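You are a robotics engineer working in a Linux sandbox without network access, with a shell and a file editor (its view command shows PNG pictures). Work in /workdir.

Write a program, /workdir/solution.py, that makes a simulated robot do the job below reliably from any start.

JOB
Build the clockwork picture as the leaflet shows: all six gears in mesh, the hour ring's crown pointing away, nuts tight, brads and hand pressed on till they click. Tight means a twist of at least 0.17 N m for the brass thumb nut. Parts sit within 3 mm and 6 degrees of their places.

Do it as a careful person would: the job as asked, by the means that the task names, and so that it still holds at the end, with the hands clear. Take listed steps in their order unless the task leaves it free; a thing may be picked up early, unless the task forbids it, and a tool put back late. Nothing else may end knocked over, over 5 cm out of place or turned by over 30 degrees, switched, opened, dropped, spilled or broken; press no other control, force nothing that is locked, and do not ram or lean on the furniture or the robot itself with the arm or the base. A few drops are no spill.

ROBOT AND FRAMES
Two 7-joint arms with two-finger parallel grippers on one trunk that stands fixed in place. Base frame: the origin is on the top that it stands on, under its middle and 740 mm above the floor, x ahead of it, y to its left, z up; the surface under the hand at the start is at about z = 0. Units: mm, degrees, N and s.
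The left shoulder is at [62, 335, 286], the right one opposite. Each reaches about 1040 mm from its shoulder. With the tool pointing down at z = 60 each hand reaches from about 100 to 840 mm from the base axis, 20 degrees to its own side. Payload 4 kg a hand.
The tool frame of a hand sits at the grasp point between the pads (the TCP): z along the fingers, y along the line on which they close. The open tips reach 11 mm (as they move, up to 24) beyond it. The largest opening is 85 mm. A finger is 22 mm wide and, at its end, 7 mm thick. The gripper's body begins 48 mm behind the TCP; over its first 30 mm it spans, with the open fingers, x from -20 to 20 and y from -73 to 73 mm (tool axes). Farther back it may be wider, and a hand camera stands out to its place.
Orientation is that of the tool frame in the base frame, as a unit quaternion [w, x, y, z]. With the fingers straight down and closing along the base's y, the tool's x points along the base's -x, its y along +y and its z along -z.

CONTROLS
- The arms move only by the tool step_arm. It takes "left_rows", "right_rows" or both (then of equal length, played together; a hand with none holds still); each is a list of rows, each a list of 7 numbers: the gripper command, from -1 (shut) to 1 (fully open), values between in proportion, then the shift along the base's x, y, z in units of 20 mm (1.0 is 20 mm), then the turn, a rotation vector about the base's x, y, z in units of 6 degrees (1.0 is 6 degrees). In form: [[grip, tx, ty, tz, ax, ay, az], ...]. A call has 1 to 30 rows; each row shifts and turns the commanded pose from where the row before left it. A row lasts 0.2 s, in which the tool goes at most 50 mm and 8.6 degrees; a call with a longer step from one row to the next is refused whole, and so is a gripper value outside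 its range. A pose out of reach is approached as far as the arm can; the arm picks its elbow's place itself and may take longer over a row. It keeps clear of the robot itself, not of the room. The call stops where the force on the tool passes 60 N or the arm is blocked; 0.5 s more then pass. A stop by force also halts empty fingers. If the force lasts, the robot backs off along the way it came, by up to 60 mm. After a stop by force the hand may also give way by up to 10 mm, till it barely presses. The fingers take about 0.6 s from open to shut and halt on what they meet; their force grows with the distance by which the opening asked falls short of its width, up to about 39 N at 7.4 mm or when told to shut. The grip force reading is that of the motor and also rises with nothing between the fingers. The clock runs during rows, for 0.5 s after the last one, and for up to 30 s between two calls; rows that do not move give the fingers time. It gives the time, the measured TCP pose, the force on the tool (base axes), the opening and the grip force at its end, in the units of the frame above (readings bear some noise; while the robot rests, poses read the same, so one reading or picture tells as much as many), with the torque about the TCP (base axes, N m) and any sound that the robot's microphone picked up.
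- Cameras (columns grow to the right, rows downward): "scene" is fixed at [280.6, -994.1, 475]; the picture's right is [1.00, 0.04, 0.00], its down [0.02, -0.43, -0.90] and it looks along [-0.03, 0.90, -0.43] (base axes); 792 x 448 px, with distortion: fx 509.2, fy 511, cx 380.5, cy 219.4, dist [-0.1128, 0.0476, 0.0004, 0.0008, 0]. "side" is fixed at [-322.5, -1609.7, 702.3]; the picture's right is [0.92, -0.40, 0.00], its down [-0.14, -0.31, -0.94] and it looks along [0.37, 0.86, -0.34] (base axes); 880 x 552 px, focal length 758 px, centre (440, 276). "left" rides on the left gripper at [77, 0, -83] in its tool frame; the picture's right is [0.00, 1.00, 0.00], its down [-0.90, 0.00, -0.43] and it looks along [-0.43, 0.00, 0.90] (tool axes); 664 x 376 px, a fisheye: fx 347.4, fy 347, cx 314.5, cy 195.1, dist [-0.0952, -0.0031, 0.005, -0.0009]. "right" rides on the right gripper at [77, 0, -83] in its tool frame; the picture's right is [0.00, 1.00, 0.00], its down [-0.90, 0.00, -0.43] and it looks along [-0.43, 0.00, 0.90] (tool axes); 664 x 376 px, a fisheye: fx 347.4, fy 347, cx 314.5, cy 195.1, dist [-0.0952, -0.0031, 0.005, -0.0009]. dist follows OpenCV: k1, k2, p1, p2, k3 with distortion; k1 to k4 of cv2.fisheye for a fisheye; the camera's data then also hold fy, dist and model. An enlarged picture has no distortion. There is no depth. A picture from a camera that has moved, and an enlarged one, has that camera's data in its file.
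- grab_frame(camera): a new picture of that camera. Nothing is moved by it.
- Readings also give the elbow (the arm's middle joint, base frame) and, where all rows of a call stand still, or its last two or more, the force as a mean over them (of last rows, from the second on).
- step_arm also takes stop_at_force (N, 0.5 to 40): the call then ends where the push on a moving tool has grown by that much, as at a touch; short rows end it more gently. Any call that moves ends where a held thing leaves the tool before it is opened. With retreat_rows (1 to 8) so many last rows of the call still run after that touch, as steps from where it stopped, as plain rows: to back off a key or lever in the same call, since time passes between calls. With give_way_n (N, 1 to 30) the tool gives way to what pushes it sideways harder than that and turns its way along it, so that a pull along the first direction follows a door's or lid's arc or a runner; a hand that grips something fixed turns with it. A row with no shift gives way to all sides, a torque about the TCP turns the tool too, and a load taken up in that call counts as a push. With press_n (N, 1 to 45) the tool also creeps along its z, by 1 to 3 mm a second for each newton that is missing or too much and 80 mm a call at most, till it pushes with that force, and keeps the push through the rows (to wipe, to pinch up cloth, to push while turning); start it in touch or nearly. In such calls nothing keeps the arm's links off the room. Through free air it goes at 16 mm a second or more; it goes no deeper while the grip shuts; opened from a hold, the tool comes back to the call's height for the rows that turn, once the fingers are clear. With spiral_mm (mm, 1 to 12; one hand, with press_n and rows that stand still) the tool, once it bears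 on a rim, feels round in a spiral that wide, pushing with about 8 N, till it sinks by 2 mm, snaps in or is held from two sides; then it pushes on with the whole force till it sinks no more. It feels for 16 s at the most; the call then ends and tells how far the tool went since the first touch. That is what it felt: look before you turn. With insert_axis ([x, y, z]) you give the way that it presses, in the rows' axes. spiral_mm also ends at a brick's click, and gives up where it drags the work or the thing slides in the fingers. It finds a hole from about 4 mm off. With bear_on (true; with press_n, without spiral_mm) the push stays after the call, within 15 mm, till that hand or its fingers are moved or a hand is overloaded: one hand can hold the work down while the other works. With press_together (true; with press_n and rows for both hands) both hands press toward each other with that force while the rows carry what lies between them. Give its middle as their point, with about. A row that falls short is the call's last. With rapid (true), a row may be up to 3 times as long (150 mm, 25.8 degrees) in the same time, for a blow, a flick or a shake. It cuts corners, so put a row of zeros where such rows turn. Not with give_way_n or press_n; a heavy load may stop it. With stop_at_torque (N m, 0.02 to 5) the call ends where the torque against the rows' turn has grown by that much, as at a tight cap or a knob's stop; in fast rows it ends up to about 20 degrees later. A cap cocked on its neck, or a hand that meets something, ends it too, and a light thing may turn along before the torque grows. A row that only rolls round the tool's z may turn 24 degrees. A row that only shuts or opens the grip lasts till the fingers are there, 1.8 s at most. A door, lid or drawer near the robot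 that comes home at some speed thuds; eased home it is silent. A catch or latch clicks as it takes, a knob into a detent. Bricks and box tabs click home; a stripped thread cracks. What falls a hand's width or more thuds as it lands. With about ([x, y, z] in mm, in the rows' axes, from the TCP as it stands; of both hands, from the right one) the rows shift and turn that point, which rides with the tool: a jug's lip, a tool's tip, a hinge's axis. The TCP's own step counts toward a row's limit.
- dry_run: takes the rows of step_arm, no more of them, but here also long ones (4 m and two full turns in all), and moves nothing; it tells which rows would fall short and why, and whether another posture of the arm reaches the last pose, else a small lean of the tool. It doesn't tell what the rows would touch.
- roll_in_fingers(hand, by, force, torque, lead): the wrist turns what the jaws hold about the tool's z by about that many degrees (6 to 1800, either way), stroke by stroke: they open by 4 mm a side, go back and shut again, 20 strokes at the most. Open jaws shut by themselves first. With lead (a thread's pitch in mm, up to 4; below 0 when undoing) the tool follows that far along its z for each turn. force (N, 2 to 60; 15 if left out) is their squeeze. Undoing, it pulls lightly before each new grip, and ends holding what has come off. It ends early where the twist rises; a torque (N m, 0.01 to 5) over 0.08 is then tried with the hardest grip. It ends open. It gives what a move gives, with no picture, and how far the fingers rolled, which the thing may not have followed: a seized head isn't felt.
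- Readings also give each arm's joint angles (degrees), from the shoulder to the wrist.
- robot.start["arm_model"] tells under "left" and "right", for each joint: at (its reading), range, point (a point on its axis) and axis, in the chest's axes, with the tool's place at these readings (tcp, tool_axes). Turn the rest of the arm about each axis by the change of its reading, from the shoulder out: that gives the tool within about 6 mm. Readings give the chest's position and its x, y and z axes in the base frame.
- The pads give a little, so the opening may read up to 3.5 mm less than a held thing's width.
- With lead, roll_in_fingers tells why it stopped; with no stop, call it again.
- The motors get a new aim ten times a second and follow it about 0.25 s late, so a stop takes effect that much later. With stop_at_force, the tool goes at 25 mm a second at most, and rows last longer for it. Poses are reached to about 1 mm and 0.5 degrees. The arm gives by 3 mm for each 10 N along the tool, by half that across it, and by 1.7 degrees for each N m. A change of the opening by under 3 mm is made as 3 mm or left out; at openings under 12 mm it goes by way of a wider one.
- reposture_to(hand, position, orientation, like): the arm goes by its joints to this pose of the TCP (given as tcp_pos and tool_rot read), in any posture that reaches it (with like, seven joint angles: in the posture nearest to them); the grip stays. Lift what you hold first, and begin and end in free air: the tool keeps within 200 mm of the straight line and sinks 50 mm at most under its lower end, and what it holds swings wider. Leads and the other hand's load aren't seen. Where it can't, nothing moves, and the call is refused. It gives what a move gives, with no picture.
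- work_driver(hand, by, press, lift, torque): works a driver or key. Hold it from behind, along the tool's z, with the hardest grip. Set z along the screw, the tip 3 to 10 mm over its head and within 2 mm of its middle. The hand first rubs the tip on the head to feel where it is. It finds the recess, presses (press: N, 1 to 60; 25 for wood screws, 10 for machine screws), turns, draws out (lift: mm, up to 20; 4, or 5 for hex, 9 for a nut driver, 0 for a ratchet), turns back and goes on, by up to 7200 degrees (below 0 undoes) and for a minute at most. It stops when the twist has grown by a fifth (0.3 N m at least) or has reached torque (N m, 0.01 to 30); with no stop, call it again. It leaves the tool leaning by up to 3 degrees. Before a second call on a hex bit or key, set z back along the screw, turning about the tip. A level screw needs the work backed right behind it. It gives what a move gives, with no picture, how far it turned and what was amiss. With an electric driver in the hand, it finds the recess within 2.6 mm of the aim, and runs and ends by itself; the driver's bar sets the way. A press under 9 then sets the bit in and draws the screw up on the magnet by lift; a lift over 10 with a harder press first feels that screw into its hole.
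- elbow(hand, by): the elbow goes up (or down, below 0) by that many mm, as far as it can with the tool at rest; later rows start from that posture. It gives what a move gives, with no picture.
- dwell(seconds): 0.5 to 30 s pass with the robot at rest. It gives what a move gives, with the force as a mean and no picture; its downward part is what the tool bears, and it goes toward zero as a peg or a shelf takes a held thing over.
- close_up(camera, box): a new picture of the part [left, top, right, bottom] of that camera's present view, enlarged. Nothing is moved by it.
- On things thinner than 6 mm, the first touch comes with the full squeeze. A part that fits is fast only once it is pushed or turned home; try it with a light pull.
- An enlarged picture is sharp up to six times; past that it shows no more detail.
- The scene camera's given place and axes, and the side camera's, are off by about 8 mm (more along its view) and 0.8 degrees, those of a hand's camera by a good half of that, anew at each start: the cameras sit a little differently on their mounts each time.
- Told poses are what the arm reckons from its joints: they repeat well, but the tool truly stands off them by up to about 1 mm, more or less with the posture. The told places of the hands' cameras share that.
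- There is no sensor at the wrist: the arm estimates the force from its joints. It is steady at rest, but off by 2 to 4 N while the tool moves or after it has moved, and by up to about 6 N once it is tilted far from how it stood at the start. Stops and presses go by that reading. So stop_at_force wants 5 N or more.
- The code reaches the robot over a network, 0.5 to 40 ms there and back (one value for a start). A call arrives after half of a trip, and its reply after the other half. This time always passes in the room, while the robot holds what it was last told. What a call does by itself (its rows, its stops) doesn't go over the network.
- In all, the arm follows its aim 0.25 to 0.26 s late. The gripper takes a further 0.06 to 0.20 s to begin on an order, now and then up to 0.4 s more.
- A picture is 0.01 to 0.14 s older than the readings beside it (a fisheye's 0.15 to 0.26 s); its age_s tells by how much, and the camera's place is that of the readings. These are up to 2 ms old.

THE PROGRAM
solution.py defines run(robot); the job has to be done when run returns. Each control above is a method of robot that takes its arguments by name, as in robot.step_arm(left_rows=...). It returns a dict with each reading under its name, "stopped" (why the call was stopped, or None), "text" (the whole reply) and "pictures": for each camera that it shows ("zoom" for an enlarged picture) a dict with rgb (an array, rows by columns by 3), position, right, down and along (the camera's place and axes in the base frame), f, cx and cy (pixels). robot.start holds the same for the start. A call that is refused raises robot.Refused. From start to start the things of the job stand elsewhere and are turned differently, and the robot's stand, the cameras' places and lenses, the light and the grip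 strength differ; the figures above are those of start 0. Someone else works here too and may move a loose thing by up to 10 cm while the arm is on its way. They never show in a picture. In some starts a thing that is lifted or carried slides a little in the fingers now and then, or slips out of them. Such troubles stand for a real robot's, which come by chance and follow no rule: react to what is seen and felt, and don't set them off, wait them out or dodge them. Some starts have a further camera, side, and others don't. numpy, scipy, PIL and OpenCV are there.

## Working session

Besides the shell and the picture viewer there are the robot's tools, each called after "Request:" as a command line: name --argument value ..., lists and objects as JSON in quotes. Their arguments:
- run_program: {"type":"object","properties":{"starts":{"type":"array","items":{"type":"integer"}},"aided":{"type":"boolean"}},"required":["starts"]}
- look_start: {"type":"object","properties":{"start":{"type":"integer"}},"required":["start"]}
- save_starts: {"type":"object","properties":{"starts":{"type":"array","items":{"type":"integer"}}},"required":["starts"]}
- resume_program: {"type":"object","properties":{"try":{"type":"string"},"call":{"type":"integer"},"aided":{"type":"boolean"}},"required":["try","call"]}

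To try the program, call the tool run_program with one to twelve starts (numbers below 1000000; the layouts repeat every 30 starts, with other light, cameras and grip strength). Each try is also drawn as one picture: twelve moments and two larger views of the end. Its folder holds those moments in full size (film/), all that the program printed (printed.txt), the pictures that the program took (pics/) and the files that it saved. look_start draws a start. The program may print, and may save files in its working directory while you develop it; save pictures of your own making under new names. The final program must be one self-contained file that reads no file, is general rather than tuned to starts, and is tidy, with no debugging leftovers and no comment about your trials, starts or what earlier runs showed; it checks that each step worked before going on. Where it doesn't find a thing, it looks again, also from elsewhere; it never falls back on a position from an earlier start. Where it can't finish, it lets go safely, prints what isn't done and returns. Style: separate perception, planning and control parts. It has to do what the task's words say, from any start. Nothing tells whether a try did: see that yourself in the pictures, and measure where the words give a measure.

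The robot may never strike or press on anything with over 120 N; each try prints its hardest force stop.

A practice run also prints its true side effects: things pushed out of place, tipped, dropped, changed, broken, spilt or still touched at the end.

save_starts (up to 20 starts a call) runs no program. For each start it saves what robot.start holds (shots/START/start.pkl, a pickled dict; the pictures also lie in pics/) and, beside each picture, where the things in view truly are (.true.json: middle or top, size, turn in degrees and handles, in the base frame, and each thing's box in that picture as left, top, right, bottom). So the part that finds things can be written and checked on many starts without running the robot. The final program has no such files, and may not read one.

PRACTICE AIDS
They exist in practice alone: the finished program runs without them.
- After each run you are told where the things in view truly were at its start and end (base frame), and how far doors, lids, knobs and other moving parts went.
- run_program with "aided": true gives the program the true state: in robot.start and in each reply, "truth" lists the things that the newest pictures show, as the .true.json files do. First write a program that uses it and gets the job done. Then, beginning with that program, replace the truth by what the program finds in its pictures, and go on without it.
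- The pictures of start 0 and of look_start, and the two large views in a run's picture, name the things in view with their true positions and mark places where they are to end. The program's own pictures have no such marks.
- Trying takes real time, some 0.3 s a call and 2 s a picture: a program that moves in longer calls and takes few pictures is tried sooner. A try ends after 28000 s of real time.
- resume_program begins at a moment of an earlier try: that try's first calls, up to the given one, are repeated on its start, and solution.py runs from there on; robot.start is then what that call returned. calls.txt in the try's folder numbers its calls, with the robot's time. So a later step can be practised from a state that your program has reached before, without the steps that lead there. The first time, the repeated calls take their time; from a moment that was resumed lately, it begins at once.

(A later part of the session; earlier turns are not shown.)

```bash
cd /workdir && cat src/c_view.py src/d_scene.py
```

```text
# ======================================================================== perception


class View:
    """A picture from a hand's camera, and where that camera was."""

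    def __init__(self, picture, mount):
        axes = np.array([picture["right"], picture["down"], picture["along"]], float).T
        self.told = pose_of(picture["position"], Rotation.from_matrix(axes).as_matrix())
        self.pose = self.told @ mount
        self.focal = np.array([picture["f"], picture.get("fy", picture["f"])], float)
        self.centre = np.array([picture["cx"], picture["cy"]], float) - 0.5
        self.fisheye = picture["dist"] if picture.get("model") == "fisheye" else None
        self.rgb = np.asarray(picture["rgb"])
        lit = cv2.blur(self.rgb.max(axis=2), (3, 3)) > 6
        self.usable = cv2.erode(lit.astype(np.uint8), np.ones((5, 5), np.uint8), borderValue=0)
        level = max(np.median(self.rgb[lit]), 30.0) if lit.any() else 30.0
        self.tone = np.sqrt(self.rgb.astype(np.float32) / np.float32(level)) * 100

    def at(self, pose):
        """The same lens in another place."""
        other = copy.copy(self)
        other.pose = pose
        return other

    @property
    def eye(self):
        return self.pose[:3, 3]

    def project(self, points):
        local = (np.asarray(points, float) - self.eye) @ self.pose[:3, :3]
        if self.fisheye is None:
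            return local[..., :2] / np.maximum(local[..., 2:], 1e-3) * self.focal + self.centre
        off = np.linalg.norm(local[..., :2], axis=-1, keepdims=True) + 1e-9
        angle = np.arctan2(off, local[..., 2:])
        bent = angle * (1 + sum(k * np.minimum(angle, 1.3) ** (2 * i + 2) for i, k in enumerate(self.fisheye)))
        return local[..., :2] / off * bent * self.focal + self.centre

    def scale(self, point):
        """Pixels to the mm at this point."""
        return self.focal[0] / np.linalg.norm(np.asarray(point) - self.eye)

    def sample(self, image, pixels):
        grid = np.clip(pixels, -9, 9999).astype(np.float32)
        grid = grid if grid.ndim == 3 else grid[None]
        values = cv2.remap(image, grid[..., 0], grid[..., 1], cv2.INTER_LINEAR)
        return values if pixels.ndim == 3 else values[0]

    def sees(self, pixels):
        return self.sample(self.usable, pixels) > 0

    def plane(self, pose, half, step):
        """Pixels of a grid in the pose's xy plane, x along its columns and y along its rows."""
        xs, ys = (np.arange(-round(h / step), round(h / step) + 1) * step for h in np.broadcast_to(half, 2))
        grid = np.stack([*np.meshgrid(xs, ys), np.zeros((len(ys), len(xs)))], axis=-1)
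        return self.project(apply(pose, grid))

    def without(self, bodies):
        """The picture, less what these convex bodies cover; each is given by its corners."""
        other = copy.copy(self)
        other.usable = self.usable.copy()
        shares = np.linspace(0, 1, 5)[:, None, None, None]
        for corners in bodies:
            points = (corners[None, :, None] * shares + corners[None, None] * (1 - shares)).reshape(-1, 3)
            points = points[(points - self.eye) @ self.pose[:3, 2] > 5]
            if len(points) > 2:
                pixels = np.clip(self.project(points), -9999, 9999).round().astype(np.int32)
                cv2.fillConvexPoly(other.usable, cv2.convexHull(pixels), 0)
        return other


def tip_reach(opening):
    """How far the fingertips stand beyond the TCP."""
    return float(np.interp(opening, [0, 16, 30, 50, 70, 85], [24.0, 24.4, 23.7, 21.1, 16.2, 11.0]))


def finger_bodies(opening):
    """Convex bodies in the tool frame that cover the fingers and the palm."""
    tip, gap = tip_reach(opening), opening / 2 - 0.4
    bodies = [box_points((-22, 22), (-42, 42), (-50, -90)), box_points((-12, 12), (-12, 12), (-30, -60))]
    for side in (-1, 1):
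        pad = box_points((-11.6, 11.6), (side * gap, side * (gap + 8.6)), (tip + 0.5, tip - 39))
        back = box_points((-8, 8), (side * gap, side * (gap + 16)), (tip - 5, tip - 39))
        links = np.vstack([box_points((-16, 16), (side * (gap + 3), side * (gap + 33)), (tip - 38,)),
                           box_points((-21, 21), (side * 4, side * 74), (-62,))])
        bodies += [pad, back, links]
    return bodies


def silhouette(shape, eye):
    """Points and tangents of the lines along which the sight from this eye grazes the shape's round faces."""
    rows, off = [], np.hypot(*eye[:2])
    for ((r0, z0), (r1, z1)), side in itertools.product(shape.walls, (-1, 1)) if off > 1.3 * abs(eye[2]) else ():
        graze = (r0 + (r1 - r0) / (z1 - z0) * (eye[2] - z0)) / off
        if abs(graze) < 0.9:
            outwards = heading(bearing(eye) + side * np.degrees(np.arccos(graze)))
            foot, line = outwards * r0 + UP * z0, outwards * (r1 - r0) + UP * (z1 - z0)
            length = np.linalg.norm(line)
            rows += [[*(foot + line * way / length), *line / length] for way in np.arange(0.8, length - 0.5, 0.7)]
    return np.array(rows).reshape(-1, 6)


def visible_edges(shape, pose, view):
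    """Points and tangents, in the shape's frame, of those of its edges that it does not itself hide."""
    eye = apply(inverse(pose), view.eye)
    sights = eye - shape.edges[:, :3]
    edges = shape.edges[shape.edges[:, 6] * sights[:, 2] > -0.1 * np.linalg.norm(sights, axis=1)]
    points, tangents = np.hsplit(np.r_[np.c_[edges[:, :3], np.cross(UP, edges[:, 3:6])], silhouette(shape, eye)], 2)
    rays = (eye - points) / np.linalg.norm(eye - points, axis=1, keepdims=True)
    way = points + rays * np.geomspace(1, 32, 12)[:, None, None]
    off, height = np.hypot(way[..., 0], way[..., 1]), way[..., 2]
    shown = np.ones(len(points), bool)
    for radius, bottom, top in shape.drums:
        shown &= ~((off < radius - 0.5) & (height > bottom + 0.2) & (height < top - 0.2)).any(axis=0)
    return points[shown], tangents[shown]


def edge_field(view, pose, half, step):
    """The picture's edges on a plane, as vectors of twice their angle and of length up to 1, and what is in view."""
    pixels = view.plane(pose, half, step)
    blur = max(0.5 * step * view.scale(pose[:3, 3]), 0.6)
    flat = cv2.GaussianBlur(view.sample(cv2.GaussianBlur(view.tone, (0, 0), blur), pixels), (0, 0), 0.7)
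    gx, gy = cv2.Sobel(flat, cv2.CV_32F, 1, 0) / 8, cv2.Sobel(flat, cv2.CV_32F, 0, 1) / 8
    xx, yy, xy = (gx * gx).sum(axis=2), (gy * gy).sum(axis=2), (gx * gy).sum(axis=2)
    seen = cv2.erode(view.sees(pixels).astype(np.uint8), np.ones((3, 3), np.uint8))
    return np.array([(xx - yy) / (xx + yy + 9), 2 * xy / (xx + yy + 9), np.ones_like(xx)], np.float32) * seen


def match(view, shape, guess, reach, spin):
    """Slides and spins the shape on the level to where its edges suit the picture best."""
    step = float(np.clip(shape.radius / 45, 0.35, 0.7))
    centre = apply(guess, shape.waist if overturned(guess) else UP * shape.face)
    eye = view.eye - centre
    size = int((shape.radius + 18 + reach) / step) + 6
    picture = edge_field(view, pose_of(centre), size * step, step)

    def posed(angle, middle):
        return moved(spun(guess, centre, angle), [*middle * step, 0])

    def flatten(pose, points):
        points = apply(pose, points) - centre
        return eye[:2] + (points[:, :2] - eye[:2]) * (eye[2] / (eye[2] - points[:, 2:]))

    def slide(angle, middle, span):
        pose = posed(angle, middle)
        points, tangents = visible_edges(shape, pose, view)
        flat = flatten(pose, points)
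        along = flatten(pose, points + 0.1 * tangents) - flat
        doubled = 2 * np.arctan2(along[:, 0], -along[:, 1])
        cells = np.clip(np.round(flat / step).astype(int) + size - span, 0, 2 * (size - span))
        windows = sliding_window_view(picture, (2 * span + 1,) * 2, axis=(1, 2))[:, cells[:, 1], cells[:, 0]]
        scores = sum(np.tensordot(wave(doubled).astype(np.float32), part, 1)
                     for wave, part in zip((np.cos, np.sin), windows))
        _, score, _, cell = cv2.minMaxLoc(scores / np.maximum(windows[2].sum(axis=0), 0.4 * len(points)))
        return score, angle, middle + np.array(cell) - span

    spin = spin if aslant(guess) else min(spin, shape.period / 2)
    pace = np.degrees(1.5 * step / shape.radius)
    angles = np.linspace(-spin, spin, 1 + 2 * int(spin / pace + 0.5)) if spin > pace else [0.0]
    few = angles[::1 + len(angles) // (16 if aslant(guess) else 7)]
    middle = max((slide(angle, np.zeros(2), int(reach / step)) for angle in few), key=lambda one: one[0])[2]
    return posed(*max((slide(angle, middle, 4) for angle in angles), key=lambda one: one[0])[1:])


def find_edges(view, shape, pose, reach):
    """For each visible sample the likeliest edge across it: points, pixels, normals, and which samples are in view."""
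    own, tangents = visible_edges(shape, pose, view)
    pixels = view.project(apply(pose, own))
    along = view.project(apply(pose, own + 0.05 * tangents)) - pixels
    normals = along[:, ::-1] * [1, -1] / (np.linalg.norm(along, axis=1, keepdims=True) + 1e-12)
    scale = view.scale(pose[:3, 3])
    blur, width = max(0.7, 0.07 * scale), max(reach * scale, 1.5)
    offsets = np.linspace(-width, width, 25)
    lines = pixels[:, None] + offsets[None, :, None] * normals[:, None]
    smooth = cv2.GaussianBlur(view.tone, (0, 0), blur)
    lead = normals[:, None] * blur
    strength = np.linalg.norm(view.sample(smooth, lines + lead) - view.sample(smooth, lines - lead), axis=2)
    before, here, after = strength[:, :-2], strength[:, 1:-1], strength[:, 2:]
    merit = here * (here >= before) * (here > after) * (1 - 0.7 * (offsets[1:-1] / width) ** 2)
    peak = (np.arange(len(own)), merit.argmax(axis=1))
    fine = 0.5 * (before[peak] - after[peak]) / np.minimum(before[peak] - 2 * here[peak] + after[peak], -1e-6)
    found = pixels + normals * (offsets[1:-1][peak[1]] + fine * (offsets[1] - offsets[0]))[:, None]
    seen = view.sees(lines[:, ::12]).all(axis=1)
    good = seen & (merit[peak] > 2.5)
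    return own[good], found[good], normals[good], seen


@dataclass
class Fit:
    pose: np.ndarray
    support: int = 0      # how many samples lie on an edge
    quality: float = 0.0  # their share of the samples in view
    extent: float = 0.0   # their share of the samples that face the camera

    @property
    def good(self):
        return self.quality > 0.6 and self.extent > 0.3


def refine(view, shape, start, prior, slack, pivot=None, coarse=()):
    """Fits all six freedoms to the edges; slack tells how far each may lie from the prior, in the pivot's frame."""
    def posed(change):
        return nudged(pivot, change) @ inverse(pivot) @ prior

    def misses(change):
        return ((view.project(apply(posed(change), points)) - pixels) * normals).sum(axis=1) / scale

    pivot = prior if pivot is None else pivot
    change = np.ravel(difference(np.eye(4), inverse(pivot) @ start @ inverse(prior) @ pivot))
    scale = view.scale(start[:3, 3])
    noise, stiffness = max(0.12, 0.35 / scale), 1 / np.square(slack)
    for reach in (*coarse, 1.0, 0.6, 0.35, 0.3):
        points, pixels, normals, seen = find_edges(view, shape, posed(change), reach)
        if len(points) < 8:
            return Fit(start)
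        for _ in range(4):
            miss = misses(change)
            slopes = np.stack([(misses(change + 0.01 * unit) - miss) / 0.01 for unit in np.eye(6)], axis=1)
            weights = 1 / (1 + (miss / max(noise, reach / 3)) ** 2) / (3 * noise) ** 2
            change = change - np.linalg.solve(slopes.T @ (slopes * weights[:, None]) + np.diag(stiffness),
                                              slopes.T @ (weights * miss) + stiffness * change)
    support = (np.abs(misses(change)) < 1.7 * noise).sum()
    return Fit(posed(change), support, support / seen.sum(), support / len(seen))


def measure_resting(view, shape, guess, reach, spin):
    """Fits a part that lies as the guess does, or else one that leans on something."""
    rolls = (0, 1 / 3, 2 / 3) if aslant(guess) and 0 < shape.period < 360 else (0,)
    found = match(view, shape, guess, reach, spin)
    starts = [nudged(found, [0, 0, 0, 0, 0, roll * shape.period]) for roll in rolls]

    def best(slack, coarse=()):
        fits = [refine(view, shape, one, one, slack, pose_of(apply(one, shape.waist)), coarse) for one in starts]
        return max(fits, key=lambda fit: fit.extent)

    lying = best((2, 2, 0.2, 0.2, 0.2, 5) if lean_of(guess) < 1 else (2, 2, 0.4, 4, 4, 8))
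    leaning = lying if lying.quality > 0.72 else best((3, 3, 3, 10, 10, 10), (2.5, 2, 1.5) * (shape.radius > 15))
    return leaning if leaning.extent > lying.extent + 0.08 else lying


def measure_held(view, shape, guess, pinch, slack):
    """Fits a part in the fingers, allowing more than the slack if it has slid or swung."""
    fit = refine(view, shape, match(view, shape, guess, 8, 15), guess, slack, pinch)
    if fit.quality > 0.68 and np.linalg.norm(difference(guess, fit.pose)[0]) < 1.6:
        return fit
    for sunk, swing in itertools.product((0, 2.5, 5), (0, -4, 4) if shape is RING else (0,)):
        slid = moved(nudged(pinch, [0, 0, 0, 0, swing, 0]) @ inverse(pinch) @ guess, -UP * sunk)
        other = refine(view, shape, match(view, shape, slid, 8, 15), slid, (6, 1, 4, 1, 6, 8), pinch)
        fit = max(fit, other, key=lambda one: one.extent)
    return fit


def measure_on_pin(view, shape, seat, travel):
    """Fits a part that sits in this seat or hangs up to travel above it."""
    best = Fit(seat)
    for height in np.arange(0, travel + 3, 5.0):
        guess = moved(seat, UP * height)
        fit = refine(view, shape, match(view, shape, guess, 5, 25), guess, (0.6, 0.6, 4, 2, 2, 30))
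        if fit.extent > best.extent and fit.pose[2, 3] > seat[2, 3] - 4:
            best = fit
        if best.quality > 0.7 and best.good and abs(best.pose[2, 3] - guess[2, 3]) < 2.5:
            break
    return best


def colour_miss(rgb, table, colour):
    """How far these colours lie from a part's, going by the table's; 1 is the usual scatter."""
    red, green, blue = np.moveaxis(np.log((rgb + 4.0) / (table + 4.0)), -1, 0)
    return np.linalg.norm((np.stack([red - green, blue - green, green], -1) - COLOURS[colour]) / COLOUR_SPREAD, axis=-1)


def has_colour(view, shape, pose):
    """Whether the part differs from the table round it as its kind should."""
    middle = apply(pose, shape.waist)
    swatch = apply(pose, circle(*shape.swatch)[:, :3])
    if overturned(pose):
        swatch = circle(3.5, 0)[:, :3] + middle if aslant(pose) else apply(pose, circle(5.5, 0)[:, :3])
    table = view.project(circle(shape.posts[0][2] + 12, 0, centre=middle[:2])[:, :3])
    table = table[view.sees(table)]
    if len(table) < 8:
        return False
    own, around = (np.median(view.sample(view.rgb, pixels), axis=0) for pixels in (view.project(swatch), table))
    return colour_miss(own, around, shape.colour) < (3 if overturned(pose) else 2)


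def locate(view, shape, points, reach, fallen):
    """The best fit of this kind of part lying near any of these points; None if none will do."""
    fits = [measure_resting(view, shape, shape.lying(point, attitude), reach, 32 if aslant(attitude) else 180)
            for point in points for attitude in shape.attitudes(fallen)]
    best = max(fits, key=lambda fit: fit.quality * fit.extent)
    trace("      fits", shape.name, [(round(lean_of(fit.pose)), round(bearing(fit.pose[:, 2])), round(float(fit.pose[2,3])), round(float(fit.quality), 2), round(float(fit.extent), 2)) for fit in sorted(fits, key=lambda fit: -fit.quality * fit.extent)[:4]]) if fallen else None
    return best if best.extent > 0.5 and best.quality > (0.7 if aslant(best.pose) else 0.6) else None


def identify(view, middle, radius, lost):
    """The kind and pose of the part in this spot of the table, or None; the lost kind may lie any way up."""
    best = (0.0, None)
    for shape in KIT:
        if (0.4 if shape is lost else 0.55) * shape.radius - 2 < radius < 1.4 * shape.radius + 14:
            points = [np.r_[middle[:2], height] for height in ((BATTEN_TOP, 0.0) if shape is RING else (0.0,))]
            reach = 8 + 0.45 * shape.radius + 0.6 * max(radius - shape.radius, 0)
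            fit = locate(view, shape, points, reach, shape is lost)
            if fit and fit.quality * fit.support > best[0] and has_colour(view, shape, fit.pose):
                best = (fit.quality * fit.support, (shape, fit.pose))
    return best[1]

def tealness(view, blur):
    red, green, _ = cv2.split(cv2.GaussianBlur(view.rgb.astype(np.float32), (0, 0), blur))
    return (green - red) / (green + red + 10)


def teal_share(view, full):
    """From 0 for what is as teal as the table to 1 for what is more so by full."""
    teal = tealness(view, 1.0)
    return np.clip((teal - np.median(teal[view.usable > 0]) - 0.03) / full, 0, 1).astype(np.float32)


def peaks_of(image, least):
    """Column and row of each of its peaks, the highest first."""
    cells = np.argwhere((image > least) & (image == cv2.dilate(image, np.ones((13, 13), np.uint8))))
    return [cell[::-1] for cell in sorted(cells, key=lambda cell: -image[tuple(cell)])]


def rough_board(views):
    """The board's pose to within a centimetre, from its teal face; None if it is not in view."""
    step, margin, best = 4.0, 4, (0.55, None)
    inside = np.ones((2 * int(BOARD_HALF[1] / step) + 1, 2 * int(BOARD_HALF[0] / step) + 1), np.float32)
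    pattern = np.pad(inside, margin, constant_values=-1) / inside.size
    shares = [teal_share(view, 0.2) for view in views]
    for yaw in range(-45, 46, 2):
        frame = upright([350, 0, BOARD_TOP], yaw)
        total, count = 0, 1e-3
        for view, share in zip(views, shares):
            pixels = view.plane(frame, (360, 520), step)
            total, count = total + view.sample(share, pixels) * view.sees(pixels), count + view.sees(pixels)
        scores = cv2.matchTemplate((total / count).astype(np.float32), pattern, cv2.TM_CCORR)
        _, score, _, cell = cv2.minMaxLoc(scores)
        if score > best[0]:
            best = (score, frame @ upright([*(np.array(cell) - (np.array(scores.shape[::-1]) - 1) / 2) * step, 0]))
    return best[1]


def find_dots(view, board, margin):
    """Small copper dots on the board's face, as points in the board's frame."""
    step = 0.35
    pixels = view.plane(board, BOARD_HALF + margin, step)
    flat = cv2.GaussianBlur(-view.sample(tealness(view, 0.6), pixels), (0, 0), 0.5 / step)
    ring = cv2.circle(np.zeros((21, 21), np.uint8), (10, 10), 9, 1)
    lift = (flat - cv2.dilate(flat, ring)) * cv2.erode(view.sees(pixels).astype(np.uint8), ring)
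    peaks = (lift > 0.05) & (flat == cv2.dilate(flat, np.ones((9, 9), np.uint8)))
    dots = []
    for row, column in np.argwhere(peaks[8:-8, 8:-8]) + 8:
        patch = flat[row - 8:row + 9, column - 8:column + 9]
        moments = cv2.moments(np.clip(patch - flat[row, column] + 0.7 * lift[row, column], 0, 0.35 * lift[row, column]))
        cell = np.array([column, row]) - 8 + np.array([moments["m10"], moments["m01"]]) / moments["m00"]
        dots.append([*(cell - (np.array(flat.shape[::-1]) - 1) / 2) * step, 0])
    return np.array(dots).reshape(-1, 3)


def find_rivets(view, board, rough=False):
    """The rivets that show, as their points in the board's frame and their pixels."""
    reach = 30 if rough else 6
    dots = find_dots(view, board, reach)
    best = (0, [], [])
    for size, yaw in itertools.product(np.arange(0.93, 1.07, 0.01), range(-5, 6)) if rough else [(1, 0)]:
        offsets = (dots[None] - apply(upright(np.zeros(3), yaw), RIVETS * size)[:, None]).reshape(-1, 3)
        pairs = np.flatnonzero(np.linalg.norm(offsets, axis=1) < reach)
        votes = np.clip(1 - (np.linalg.norm(offsets[pairs, None] - offsets[pairs], axis=2) / 2.5) ** 2, 0, 1)
        if len(pairs) and votes.sum(axis=1).max() > best[0]:
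            best = (votes.sum(axis=1).max(), *np.divmod(pairs[votes[votes.sum(axis=1).argmax()] > 0], len(dots)))
    return RIVETS[best[1]], view.project(apply(board, dots[best[2]]))


def rivet_misses(view, board, points, pixels):
    """How far the seen rivets lie from those of this board pose, in tenths of a mm."""
    return 10 * (view.project(apply(board, points)) - pixels).ravel() / view.scale(board[:3, 3])


def fit_board(view, board):
    """The board's pose as this picture shows it, near the given one; None if too few rivets show."""
    points, pixels = find_rivets(view, board)
    if len(points) < 3:
        return None
    slack = np.array([1.5, 1.5, 0.4, 0.12, 0.12, 0.5])
    fit = least_squares(lambda change: np.r_[rivet_misses(view, nudged(board, change), points, pixels), change / slack],
                        np.zeros(6), loss="soft_l1", f_scale=2.0)
    return nudged(board, fit.x)


def calibrate(sightings, board):
    """The camera's true seat on the hand and the board's pose, from rivets seen from several sides."""
    def board_at(values):
        return nudged(board, [*values[6:8], 0, 0, 0, values[8]])

    def misses(values):
        seats = values[:6] + values[9:].reshape(-1, 6) * [0.3, 0.3, 0.3, 0.06, 0.06, 0.06]
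        seen = [rivet_misses(view.at(nudged(view.told, seat)), board_at(values), points, pixels)
                for (view, points, pixels), seat in zip(sightings, seats)]
        return np.concatenate(seen + [values[9:], values[:6] / [8, 8, 8, 0.6, 0.6, 0.6]])

    values = least_squares(misses, np.zeros(9 + 6 * len(sightings))).x
    fit = least_squares(misses, values, loss="soft_l1", f_scale=2.0)
    return nudged(np.eye(4), fit.x[:6]), board_at(fit.x), float(np.sqrt(np.mean(np.minimum(fit.fun ** 2, 100)))) / 10


def covered_spots(view, board):
    """Points of the board's face that something hides, the most hidden first."""
    step = 2.0
    pixels = view.plane(board, BOARD_HALF - 4, step)
    covered = (view.sample(teal_share(view, 0.2), pixels) < 0.08) & view.sees(pixels)
    share = cv2.GaussianBlur(covered.astype(np.float32), (0, 0), 4, borderType=cv2.BORDER_CONSTANT)
    trace("    covered", [(((cell - (np.array(share.shape[::-1]) - 1) / 2) * step).tolist(), round(float(share[cell[1], cell[0]]), 2)) for cell in peaks_of(share, 0.15)[:5]])
    return [apply(board, [*(cell - (np.array(share.shape[::-1]) - 1) / 2) * step, 0]) for cell in peaks_of(share, 0.3)]


def find_leaflet(views):
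    """The leaflet's pose, from the teal patches printed on it; None if it is not in view."""
    step = 6.0
    pattern = np.full((int(LEAFLET_LENGTH / step), int(LEAFLET_WIDTH / step) + 1), -1, np.float32)
    for left, right, top, bottom in np.round(np.array(LEAFLET_PATCHES) / step).astype(int):
        pattern[top:bottom, left:right] = 1
    slope = np.array([np.sin(np.radians(LEAFLET_LEAN)), 0, np.cos(np.radians(LEAFLET_LEAN))])
    face = pose_of(slope * LEAFLET_LENGTH / 2, np.c_[[0, -1, 0], -slope, np.cross([0, 1, 0], slope)])
    shares = [teal_share(view, 0.06) for view in views]

    def slide(distance, yaw):
        frame, scores = upright(heading(yaw) * distance, yaw), 0
        for view, share in zip(views, shares):
            pixels = view.plane(frame @ face, (900, LEAFLET_LENGTH / 2), step)[:len(pattern)]
            scores += cv2.matchTemplate(view.sample(share, pixels) * view.sees(pixels), pattern, cv2.TM_CCORR)[0]
        side = ((len(scores) - 1) / 2 - scores.argmax()) * step
        return float(scores.max()) / (pattern > 0).sum(), distance, yaw, frame @ upright([0, side, 0])

    best = max((slide(distance, yaw) for distance in range(380, 660, 16) for yaw in range(-40, 41, 5)),
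               key=lambda found: found[0])
    best = max((slide(best[1] + further, best[2] + yaw) for further in range(-12, 13, 3) for yaw in range(-4, 5)),
               key=lambda found: found[0])
    trace("leaflet", best[0])
    return best[3] if best[0] > 0.4 else None


def easel_corners(leaflet, margin):
    back, top = (LEAFLET_LENGTH + margin) * heading(90 - LEAFLET_LEAN)[:2]
    sides = (-LEAFLET_WIDTH / 2 - margin, LEAFLET_WIDTH / 2 + margin)
    return apply(leaflet, np.vstack([box_points((-margin, EASEL_DEPTH + margin), sides, (0,)),
                                     box_points((back - margin, back + margin), sides, (top,))]))


class Chart:
    """A picture as a map of the table."""

    STEP, FRAME = 2.0, upright([340, 0, 5])

    def __init__(self, view):
        pixels = view.plane(self.FRAME, (420, 900), self.STEP)
        sharpness = np.minimum(*(np.linalg.norm(np.gradient(pixels, axis=axis), axis=2) for axis in (0, 1))) / self.STEP
        self.eye, self.rgb = view.eye, view.sample(view.rgb, pixels)
        self.seen = view.sees(pixels) & (sharpness > 0.33)
        core = self.rgb[150:-150, 70:-90][self.seen[150:-150, 70:-90]]
        self.table = np.median(core, axis=0) if len(core) > 500 else None  # the colour of the bare table

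    def point(self, cell):
        return apply(self.FRAME, [*(np.array(cell) - (np.array(self.seen.shape[::-1]) - 1) / 2) * self.STEP, 0])

    def blobs(self):
        """Things that stand free on the table, as middle and radius, the nearest first."""
        flat = np.where(self.seen[..., None], self.rgb, self.table).astype(np.uint8)
        colour = cv2.GaussianBlur(np.log(flat.astype(np.float32) + 8), (0, 0), 0.8)
        contrast = colour - np.log(cv2.medianBlur(flat, 61).astype(np.float32) + 8)
        odd = ((np.abs(contrast).max(axis=2) > 0.25) | (np.ptp(contrast, axis=2) > 0.14)) & self.seen
        odd = cv2.morphologyEx(odd.astype(np.uint8), cv2.MORPH_CLOSE, np.ones((3, 3), np.uint8))
        bare = (np.ptp(colour - np.log(self.table + 8), axis=2) < 0.12) & (odd == 0)
        blobs = []
        for contour in cv2.findContours(odd, cv2.RETR_EXTERNAL, cv2.CHAIN_APPROX_NONE)[0]:
            cell, radius = cv2.minEnclosingCircle(contour)
            area = cv2.contourArea(cv2.convexHull(contour))
            if area * self.STEP ** 2 < 90 or radius * self.STEP > 95 or area < 0.55 * radius ** 2:
                continue
            around = cv2.circle(np.zeros_like(odd), np.round(cell).astype(int), int(radius) + 5, 1, 3) * self.seen > 0
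            if bare[around].sum() > 0.65 * around.sum():
                blobs.append((self.point(cell), radius * self.STEP))
        return sorted(blobs, key=lambda blob: apart(blob[0], self.eye))

    def spots(self, colour, table):
        """Points that have a part's colour, whatever lies round them, the likeliest first."""
        like = np.exp(-colour_miss(self.rgb, table, colour) ** 2 / 4) * self.seen
        like = cv2.GaussianBlur(like.astype(np.float32), (0, 0), 2.2)
        trace("    spots", [(self.point(cell)[:2].round().tolist(), round(float(like[cell[1], cell[0]]), 2)) for cell in peaks_of(like, 0.2)[:4]])
        return [self.point(cell) for cell in peaks_of(like, 0.2)]
```

```bash
cd /workdir && cat src/e_reach.py src/f_plan.py
```

```text
# ======================================================================== planning

UPPER_ARM, FOREARM = 421.0, 314.0
WRIST = 310.0                # from the TCP back to the wrist's centre
STRETCH = (247.0, 712.0)     # how near to and how far from its shoulder the wrist gets
TWIST_LIMIT = 152.0          # how far the last joint may turn from its middle
BEND = (10.0, 110.0)         # how little and how much the wrist may bend
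SWING = (-115.0, 135.0)      # how far the arm may swing towards the trunk and outwards
DOWN = np.diag([-1.0, 1.0, -1.0])


def tool_axes(yaw, tilt=0.0):
    """Fingers down, the camera looking towards yaw, the wrist leaning by tilt to the camera's side."""
    return turn(UP * yaw) @ DOWN @ turn([0, -tilt, 0])


class Reach:
    """One arm with its elbow up. A stance is the wrist's bearing, distance and height, the twist and the tilt."""

    def __init__(self, start, side):
        points = start["arm_model"][side]["point"]
        self.shoulder = np.array(start["chest position"]) + [points[0][0], points[0][1], points[1][2]]
        self.sign = 1.0 if side == "left" else -1.0

    def stance(self, pose):
        wrist = apply(pose, [0, 0, -WRIST]) - self.shoulder
        yaw = bearing(pose[:, 1]) - 90
        tilt = np.degrees(np.arctan2(pose[:3, 2] @ heading(yaw), -pose[2, 2]))
        return np.array([bearing(wrist), np.hypot(*wrist[:2]), wrist[2], wrap(yaw - bearing(wrist) - 180), tilt])

    def pose(self, stance):
        angle, distance, height, twist, tilt = stance
        axes = tool_axes(angle + 180 + twist, tilt)
        return pose_of(self.shoulder + heading(angle) * distance + UP * height + axes[:, 2] * WRIST, axes)

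    def aloft(self, outwards, distance, height, twist=0.0):
        """An upright pose, its bearing and twist counted towards the arm's own side."""
        return self.pose([self.sign * outwards, distance, height + WRIST - self.shoulder[2], self.sign * twist, 0])

    def above(self, point, twist, height):
        """An upright pose at this height from which the camera looks at the point."""
        yaw = bearing(point - self.shoulder) + 180 + self.sign * twist
        position = point + heading(yaw) * (55 - 0.25 * height) + UP * (height - point[2])
        stance = self.stance(pose_of(position, tool_axes(yaw)))
        stance[1] = np.clip(stance[1], 255, np.sqrt((STRETCH[1] - 10) ** 2 - stance[2] ** 2))
        stance[3] = np.clip(stance[3], 5 - TWIST_LIMIT, TWIST_LIMIT - 5)
        return self.pose(stance)

    def margin(self, pose):
        """How far the pose lies within reach, and the wrist from its stops; a degree counts as a mm."""
        angle, distance, height, _, _ = self.stance(pose)
        stretch = np.hypot(distance, height)
        droop = (np.arccos(np.clip((stretch ** 2 + FOREARM ** 2 - UPPER_ARM ** 2) / (2 * stretch * FOREARM), -1, 1))
                 - np.arctan2(height, distance))
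        forearm = heading(angle) * np.cos(droop) - UP * np.sin(droop)
        hinge = np.cross(forearm, pose[:3, 2])
        bend = np.degrees(np.arccos(np.clip(forearm @ pose[:3, 2], -1, 1)))
        roll = bearing([hinge @ heading(angle + 90), hinge @ np.cross(forearm, heading(angle + 90))])
        twist = bearing([-hinge @ pose[:3, 1], hinge @ pose[:3, 0]])
        return min(stretch - STRETCH[0], STRETCH[1] - stretch, distance - 170, TWIST_LIMIT - abs(twist),
                   135 - abs(roll), 3 * (bend - BEND[0]), 3 * (BEND[1] - bend),
                   self.sign * angle - SWING[0], SWING[1] - self.sign * angle)

    def joints(self, pose):
        """Roughly the joint angles of this pose."""
        angle, _, _, twist, _ = self.stance(pose)
        return [-self.sign * angle, 15.0, 0.0, 95.0, 0.0, 70.0, -self.sign * twist]

    def sweep(self, start, goal):
        """Poses that swing round the shoulder from start to goal."""
        first, last = self.stance(start), self.stance(goal)
        count = 1 + int(max(np.abs(last - first) * [0.5, 0.04, 0.04, 0.2, 0.3]))
        return [self.pose(first + (last - first) * k / count) for k in range(1, count)] + [goal]

@dataclass(eq=False)
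class Part:
    shape: Shape
    pose: np.ndarray
    place: Place = None
    fixed: bool = False                          # whether it has clicked home or borne the twist
    refused: list = field(default_factory=list)  # tool poses that did not get hold of it

    @property
    def middle(self):
        return apply(self.pose, self.shape.waist)

    @property
    def floor(self):
        """The height of its lowest point."""
        return max(self.middle[2] - self.shape.depth(self.pose[:3, :3]), 0)

    @property
    def raised(self):
        return self.floor > BATTEN_TOP / 2

    @property
    def fallen(self):
        """Whether it lies too far over to be taken as if it stood."""
        return lean_of(self.pose) > 55 if self.shape in GEARS else overturned(self.pose)

    def width(self, grasp):
        """How wide it is between the fingers: at its grip or, if it has fallen over, at its ends or its waist."""
        if not self.fallen:
            return self.shape.grip_width
        return self.shape.height if abs(grasp[2, 1]) > 0.9 else 2 * self.shape.drums[0][0]

    def posts(self):
        x, y, radius, top = np.array(self.shape.posts, float).T
        middles, (cos, sin) = apply(self.pose, np.c_[x, y, top / 2]), np.abs(heading(lean_of(self.pose))[:2])
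        return np.c_[middles[:, :2], np.hypot(radius, sin * top / 2), middles[:, 2] + cos * top / 2 + sin * radius]


@functools.lru_cache
def hand_balls(opening):
    """Balls (x, y, z, radius) in the tool frame that cover a hand, its camera and its wrist."""
    tip, gap = tip_reach(opening), opening / 2
    balls = [(0, 0, -85, 40), (0, 0, -130, 42), (87, 0, -92, 22), (55, 0, -110, 18), (-58, 0, -97, 22),
             (55, 20, -157, 32), (55, -20, -157, 32)] + [(0, 0, -z, 50) for z in range(180, 331, 50)]
    for side in (-1, 1):
        points = [box_points(np.linspace(-11, 11, 7), side * (gap + np.array([0, 3.5, 7])), (tip,)),
                  box_points((-8, 0, 8), side * (gap + np.array([11, 15])), (tip - 5,)),
                  box_points((-11, 11), side * (gap + np.array([0, 7])), (tip - 12, tip - 25))]
        balls += [(*point, 0) for point in np.vstack(points)]
        balls += [(0, side * (gap + 16), tip - 52, 19), (0, side * 52, -65, 24)]
    return np.array(balls, float)


def post_bodies(posts):
    return [drum_points((x, y), radius + 2, 0, min(top, 300)) for x, y, radius, top in posts]


# A plate juts out over the foot of the robot's mast. What lies under it is reached on a slant.
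PLATE_FRONT, PLATE_SIDE, PLATE_BOTTOM, PLATE_TOP = 71.0, 28.0, 62.0, 102.0
PLATE = box_points((-PLATE_FRONT, PLATE_FRONT), (-PLATE_SIDE, PLATE_SIDE), (PLATE_BOTTOM, PLATE_TOP))
SLANT = 0.4


def lifted(pose, lift):
    """The tool's pose so much higher, and backed out from under the plate if it is near it."""
    x, y, z = apply(pose, UP * tip_reach(0))
    under = x < PLATE_FRONT + 45 and abs(y) < PLATE_SIDE + 45 and z < PLATE_TOP
    return moved(pose, np.array([SLANT * under, 0, 1]) * lift)


class Table:
    """What is known to stand on the table."""

    def __init__(self, shoulders):
        self.board = self.leaflet = None
        self.parts, self.battens = [], []
        self.frame = [(*shoulder[:2], 54.0, 350.0) for shoulder in shoulders]
        self.frame += [(0, 0, 48.0, PLATE_TOP), (0, 0, 30.0, 900.0)]

    def spot(self, point, height):
        """The pose on the board at this point of it and this height above the table."""
        return self.board @ upright([*point, height - BOARD_TOP])

    def loose(self, shape):
        return [part for part in self.parts if part.shape is shape and part.place is None]

    def complete(self, shape):
        return sum(part.shape is shape for part in self.parts) >= KIT[shape]

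    def add(self, part):
        """A part of a kind that is complete has been moved: the nearest one known is taken to be it."""
        same = sorted(self.loose(part.shape), key=lambda other: apart(other.middle, part.middle))
        if same and (self.complete(part.shape) or apart(same[0].middle, part.middle) < 10):
            self.parts.remove(same[0])
        if not self.complete(part.shape):
            self.parts.append(part)
        if part.shape is RING and part.raised and not self.battens:
            self.battens = [(x, y, 7.0, BATTEN_TOP) for x, y, _ in apply(part.pose, BATTENS)]

    def occupant(self, place):
        return next((part for part in self.parts if part.place is place), None)

    def move_board(self, board):
        for part in self.parts:
            if part.place is not None:
                part.pose = board @ inverse(self.board) @ part.pose
        self.board = board

    def posts(self, but=None, battens=True):
        """Upright cylinders (x, y, radius, top) that cover what stands on the table and on the board."""
        rows = self.frame + self.battens * battens
        if self.board is not None:
            rows += [(*self.spot(pin, 0)[:2, 3], 3.0, 41.0) for pin in PINS]
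            rows += [(*self.spot(stud, 0)[:2, 3], 3.5, 50.0) for stud in STUDS]
        return np.vstack([rows] + [part.posts() for part in self.parts if part is not but])

    def bodies(self):
        """The corners of convex bodies that cover all of it but the battens, on which the ring may lie."""
        xs, ys = np.outer(BOARD_HALF + 13, (-1, 1))
        board = apply(self.board, box_points(xs, ys, (-BOARD_TOP, 0)))
        return post_bodies(self.posts(battens=False)) + [PLATE, board, easel_corners(self.leaflet, 6)]

    def decoys(self, shape):
        """Bodies that cover what might be taken for a part of this kind; of a mounted gear that is its hub."""
        posts = [part.posts()[-1:] if part.place and part.shape in GEARS else part.posts()
                 for part in self.parts if part.shape.colour == shape.colour]
        return post_bodies(np.vstack([self.frame] + posts)) + [PLATE, easel_corners(self.leaflet, 6)]

    def footings(self, eye, point, lift):
        """Where a thing may lie whose middle, lift above its footing, is seen from the eye in line with this point."""
        found, broad = [], [post for post in self.posts() if post[2] > 15 and post[3] < 50]
        for height in sorted({0, BOARD_TOP, *(round(top) for *_, top in broad)}):
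            spot = eye + (point - eye) * (eye[2] - height - lift) / (eye[2] - point[2]) - UP * lift
            on_board = (np.abs(apply(inverse(self.board), spot)[:2]) < BOARD_HALF).all()
            tops = [round(top) for x, y, radius, top in broad if apart(spot, (x, y)) < radius]
            if height in tops + [BOARD_TOP * on_board]:
                found.append(spot)
        return found

    def room(self, balls, posts):
        """The smallest sideways gap between these balls and anything that reaches up to them."""
        low = balls[:, 2] - balls[:, 3]
        gaps = np.linalg.norm(balls[:, None, :2] - posts[:, :2], axis=2) - posts[:, 2] - balls[:, 3:]
        room = np.min(gaps, where=low[:, None] < posts[:, 3] + 0.5, initial=999.0)
        x, y, z, radius = balls.T
        front = PLATE_FRONT - SLANT * np.maximum(PLATE_BOTTOM - z - radius, 0)
        gaps = np.hypot(np.maximum(np.abs(x) - front, 0), np.maximum(np.abs(y) - PLATE_SIDE, 0)) - radius
        room = np.min(gaps, where=low < PLATE_TOP + 0.5, initial=room)
        if self.board is not None:
            over = np.abs(apply(inverse(self.board), balls[:, :3])[:, :2])
            for *half, top in BOARD_BLOCKS:
                room = np.min((over - half).max(axis=1) - radius, where=low < top + 0.5, initial=room)
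        if self.leaflet is not None:
            x, y, z = apply(inverse(self.leaflet), balls[:, :3]).T
            cos, sin = heading(LEAFLET_LEAN)[:2]
            gaps = np.max([z * sin - x * cos, np.abs(y) - LEAFLET_WIDTH / 2, z - LEAFLET_LENGTH * cos,
                           x - EASEL_DEPTH], axis=0)
            room = min(room, (gaps - radius).min() - 6)
        return room

    def hand_room(self, pose, opening, posts):
        balls = hand_balls(round(opening))
        return self.room(np.c_[apply(pose, balls[:, :3]), balls[:, 3]], posts)


def route(reach, table, start, goal, opening, load=None):
    """Poses that lead from start to goal within reach and clear of everything; None if there are none."""
    posts = table.posts(but=load) + [0, 0, 0, 12]
    rooms = [table.hand_room(pose, opening, posts) for pose in (start, goal)]
    wanted, margin = min(12.0, min(rooms) - 1), min(-6.0, reach.margin(start) - 1)

    def clear(a, b):
        return all(reach.margin(pose) > margin and table.hand_room(pose, opening, posts) >= wanted
                   for pose in reach.sweep(a, b))

    def exits(pose):
        found = []
        level = pose_of(pose[:3, 3], tool_axes(bearing(pose[:, 1]) - 90))
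        for base, height, distance, swing in itertools.product([pose] + [level] * (lean_of(pose) < 170), (0, 220, 340),
                                                               (999, 420, 280), (0, -15, 15)):
            stance = reach.stance(at_height(base, max(height, pose[2, 3])))
            via = reach.pose([stance[0] + swing, min(stance[1], distance), *stance[2:]])
            if clear(pose, via):
                found.append((np.linalg.norm(via[:3, 3] - pose[:3, 3]), via))
        return found

    if rooms[1] < 0 or reach.margin(goal) < -6:
        return None
    if clear(start, goal):
        return reach.sweep(start, goal)
    detours = sorted(itertools.product(exits(start), exits(goal)), key=lambda two: two[0][0] + two[1][0])
    for (_, out), (_, into) in detours:
        if clear(out, into):
            return reach.sweep(start, out) + reach.sweep(out, into) + reach.sweep(into, goal)
    return None


HOVER = 75.0
PLAY = 8.0  # how much wider than a part the fingers open to let go of it, and at least to take it
ROUND_TURNS = range(0, 360, 15)
TILTS = (0, 12, -12, 20, -20, 28, -28, 2, -2, 35, -35, 42, -42)  # a slight tilt stands for a grip with the pads' end
LEAVING_TILTS = range(42, -67, -3)


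def hub_grasps(shape, tilt):
    """Tool poses in a part's frame that hold it by its middle, with the pads' lower corner when tilted."""
    slope, found = np.sin(np.radians(abs(tilt))), []
    edge = min(4.5, 1.4 / slope) if tilt else 11  # from that corner to the part's axis
    height = shape.grip_height + edge * slope - min(3 * slope, 0.9)
    reach = np.array([np.sign(tilt) * (11 - edge), 0, tip_reach(shape.grip_width)])
    for yaw in range(0, 360, 10):
        over_pointer = shape is HAND and abs(wrap(yaw, 180)) > 20
        if tilt or not over_pointer:
            axes = tool_axes(yaw, tilt)
            found.append(pose_of(UP * (height + 1.5 * over_pointer) - axes @ reach, axes))
    return found


def lug_grasps(ring, tilt):
    """Tool poses in the ring's frame that hold it by a lug, under the camera and as deep as the table allows."""
    found = []
    for side, yaw in ((1, 0), (-1, 180)):
        axes = tool_axes(yaw, tilt)
        middle = np.array([side * (LUG + 4.5), 0, RING.height / 2])
        free = apply(ring.pose, middle)[2] - (1.5 if ring.raised else RING.grip_height)
        depth = min(7.0, (free - 11 * abs(axes[2, 0])) / abs(axes[2, 2]))
        if depth + 4.5 * side * axes[0, 2] > 0.4:
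            found.append(pose_of(middle + axes[:, 2] * (depth - tip_reach(RING.grip_width)), axes))
    return found


def waist_grasps(part, tilt):
    """Tool poses in an overturned part's frame that hold it round its waist or by its ends, clear of its footing."""
    cos, sin = heading(abs(tilt))[:2]
    free = part.middle[2] - part.floor - (1.5 if part.raised else 0.7)
    edge = np.clip((free - cos) / sin, 4, 12) if abs(tilt) > 5 else 4.5 if tilt else 11  # from the pads' lower corner
    reach = np.array([np.sign(tilt) * (11 - edge), 0, -min((free - edge * sin) / cos, 5)])
    if part.shape is HAND and not aslant(part.pose):
        yaws = yaw_of(part.pose) + np.array([0, 180])
    elif aslant(part.pose):
        level = abs(lean_of(part.pose) - 90) < 15 and abs(tilt) < 5
        yaws = bearing(part.pose[:, 2]) + np.arange(0, 360, 90 if level and part.shape is not HAND else 180)
    else:
        yaws = ROUND_TURNS
    found = [inverse(part.pose) @ pose_of(part.middle, tool_axes(yaw, tilt)) for yaw in yaws]
    return [grasp @ pose_of(-reach - UP * tip_reach(part.width(grasp))) for grasp in found]


def grasps(part, tilt):
    if part.shape is RING:
        return lug_grasps(part, tilt)
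    return waist_grasps(part, tilt) if part.fallen else hub_grasps(part.shape, tilt)


def unrest(shape, rotation):
    """How far from upright a part stays when set down like this: below 40 it rights itself, below 80 it lies level."""
    lean, tall = lean_of(rotation), shape.depth(rotation) > 15
    if lean < (74 if tall else 25):
        return lean * (0.1 if tall else 0.6)
    return 40 + abs(lean - 90) if abs(lean - 90) < 12 and not tall else 80


def righting(part, grasp):
    """The unrest and the rotation in which the part is best set down from this grasp."""
    if not part.fallen:
        return 0, np.eye(3)
    options = [(tool_axes(0, tilt) @ grasp[:3, :3].T, 0.05 * abs(tilt) + max(-42 - tilt, 0)) for tilt in LEAVING_TILTS]
    rated = [(unrest(part.shape, rotation) + strain, rotation) for rotation, strain in options]
    return min(rated, key=lambda one: one[0])


def pinch_of(shape, grasp):
    """The point between the pads about which a held part may swing, in the tool's frame."""
    point = [np.sign(grasp[0, 3]) * LUG, 0, RING.height / 2] if shape is RING else UP * (shape.grip_height + 4)
    return apply(inverse(grasp), point)


def merit(reach, table, pose, opening, posts):
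    """How comfortably the arm works at this pose, up to 30; below 0 if it cannot."""
    margin = min(reach.margin(pose), reach.margin(lifted(pose, HOVER)))
    room = min(table.hand_room(lifted(pose, lift), opening, posts) for lift in (0, 12)) if margin > 0 else -1
    return min(room, 16) + min(margin / 2, 14) if room > 2 else -1


def takings(reach, table, part, tilt):
    """The grasps that this arm can take the part with and their merits, the best first."""
    posts, found = table.posts(but=part), []
    for grasp in grasps(part, tilt):
        pose = part.pose @ grasp
        if abs(pose[2, 1]) < 0.2 and not any(gap(pose, other) < 22 for other in part.refused):
            found.append((merit(reach, table, pose, part.width(grasp) + PLAY, posts), grasp))
    return sorted((one for one in found if one[0] > 0), key=lambda one: -one[0])


def leavings(reach, table, part, grasp, poses):
    """The poses in which the part may end and their merits with this grasp, the best first."""
    posts, opening = table.posts(but=part), part.width(grasp) + PLAY
    rated = [(merit(reach, table, pose @ grasp, opening, posts), pose) for pose in poses]
    return sorted(rated, key=lambda one: (-round(one[0]), abs(reach.stance(one[1] @ grasp)[3])))


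def endings(table, place):
    """The poses in which a part sits rightly in its place; a gear's teeth face the gaps of the one before."""
    shape, seat = place.shape, table.spot(place.point, place.seat)
    if shape in (RING, HAND):
        return [seat]
    if shape not in GEARS[1:]:
        return [seat @ upright(np.zeros(3), yaw) for yaw in ROUND_TURNS]
    before = table.occupant(STEPS[STEPS.index(place) - 1])
    towards = bearing(seat[:3, 3] - before.pose[:3, 3])
    tooth = towards + 180 + (0.5 - (yaw_of(before.pose) - towards) / before.shape.period) * shape.period
    return [upright(seat[:3, 3], yaw) for yaw in np.arange(0, 359, shape.period) + tooth]


def sits_right(table, place, pose):
    offset = inverse(table.spot(place.point, place.seat)) @ pose
    askew = abs(yaw_of(offset)) if place.shape.period == 360 else 0
    high = offset[2, 3] > (1.5 if place.shape is NUT else 2.6)
    return np.hypot(*offset[:2, 3]) < 2.5 and not high and lean_of(offset) < 4 and askew < 5


def plan_fitting(reaches, table, part, place):
    """The merit, arm and grasp that bring the part to its place in one go; None if there is none."""
    best = None
    tilts = TILTS[:7] if part.shape is RING else (0,) if lean_of(part.pose) < 12 else ()
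    for reach, tilt in itertools.product(reaches, tilts):
        bonus = -0.3 * abs(tilt) - apart(part.middle, reach.shoulder) / 150
        for taking, grasp in takings(reach, table, part, tilt):
            if best and taking + bonus <= best[0]:
                break
            leaving = leavings(reach, table, part, grasp, endings(table, place))[0][0]
            if leaving > 0 and (best is None or min(taking, leaving) + bonus > best[0]):
                best = (min(taking, leaving) + bonus, reach, grasp)
    return best


def plan_fetching(reaches, table, part):
    """The merit, arm and grasp that take the part from where it lies, and right it most; None if there is none."""
    options = []
    for reach, tilt in itertools.product(reaches, TILTS):
        strain = 0.4 * abs(tilt) + 3 * (tilt != 0) + apart(part.middle, reach.shoulder) / 300
        options += [(taking - strain - righting(part, grasp)[0], reach, grasp)
                    for taking, grasp in takings(reach, table, part, tilt)[:4]]
    return max(options, key=lambda option: option[0], default=None)


def prospect(reaches, table, part, pose, place):
    """How well the work would go on with the part set down in this pose."""
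    left = unrest(part.shape, pose[:3, :3])
    lying, part.pose = part.pose, pose if left >= 40 else upright([*pose[:2, 3], 0], yaw_of(pose))
    plan = plan_fetching(reaches, table, part) if left >= 40 else plan_fitting(reaches, table, part, place)
    part.pose = lying
    return max(plan[0] + (left - 12) * (left >= 40), 0) if plan else 0


def plan_resting(reaches, reach, table, part, grasp, attitude, place):
    """A free pose on the table for the held part, from which it can be brought to its place if there is such a pose."""
    posts = table.posts(but=part)
    spots = [table.spot(point[:2], 0)[:3, 3] for point in box_points(range(-210, 151, 30), range(-420, 421, 30), (0,))]
    clearance = max(part.shape.radius, part.fallen * part.width(grasp)) + 22
    spots = [spot for spot in spots if table.room(np.array([[*spot, clearance]]), posts) > 0]
    spots.sort(key=lambda spot: apart(spot, part.middle) + apart(spot, table.board[:3, 3]))
    best = (-1, None)
    for spot in spots:
        poses = [part.shape.lying(spot, turn(UP * yaw) @ attitude) for yaw in ROUND_TURNS]
        for leaving, pose in leavings(reach, table, part, grasp, poses)[:6 if overturned(attitude) else 1]:
            if leaving > max(best[0], 0):
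                ahead = prospect(reaches, table, part, pose, place) if place else leaving
                best = max(best, (min(leaving, ahead), pose), key=lambda one: one[0])
        if best[0] > 17:
            break
    return best[1]
```

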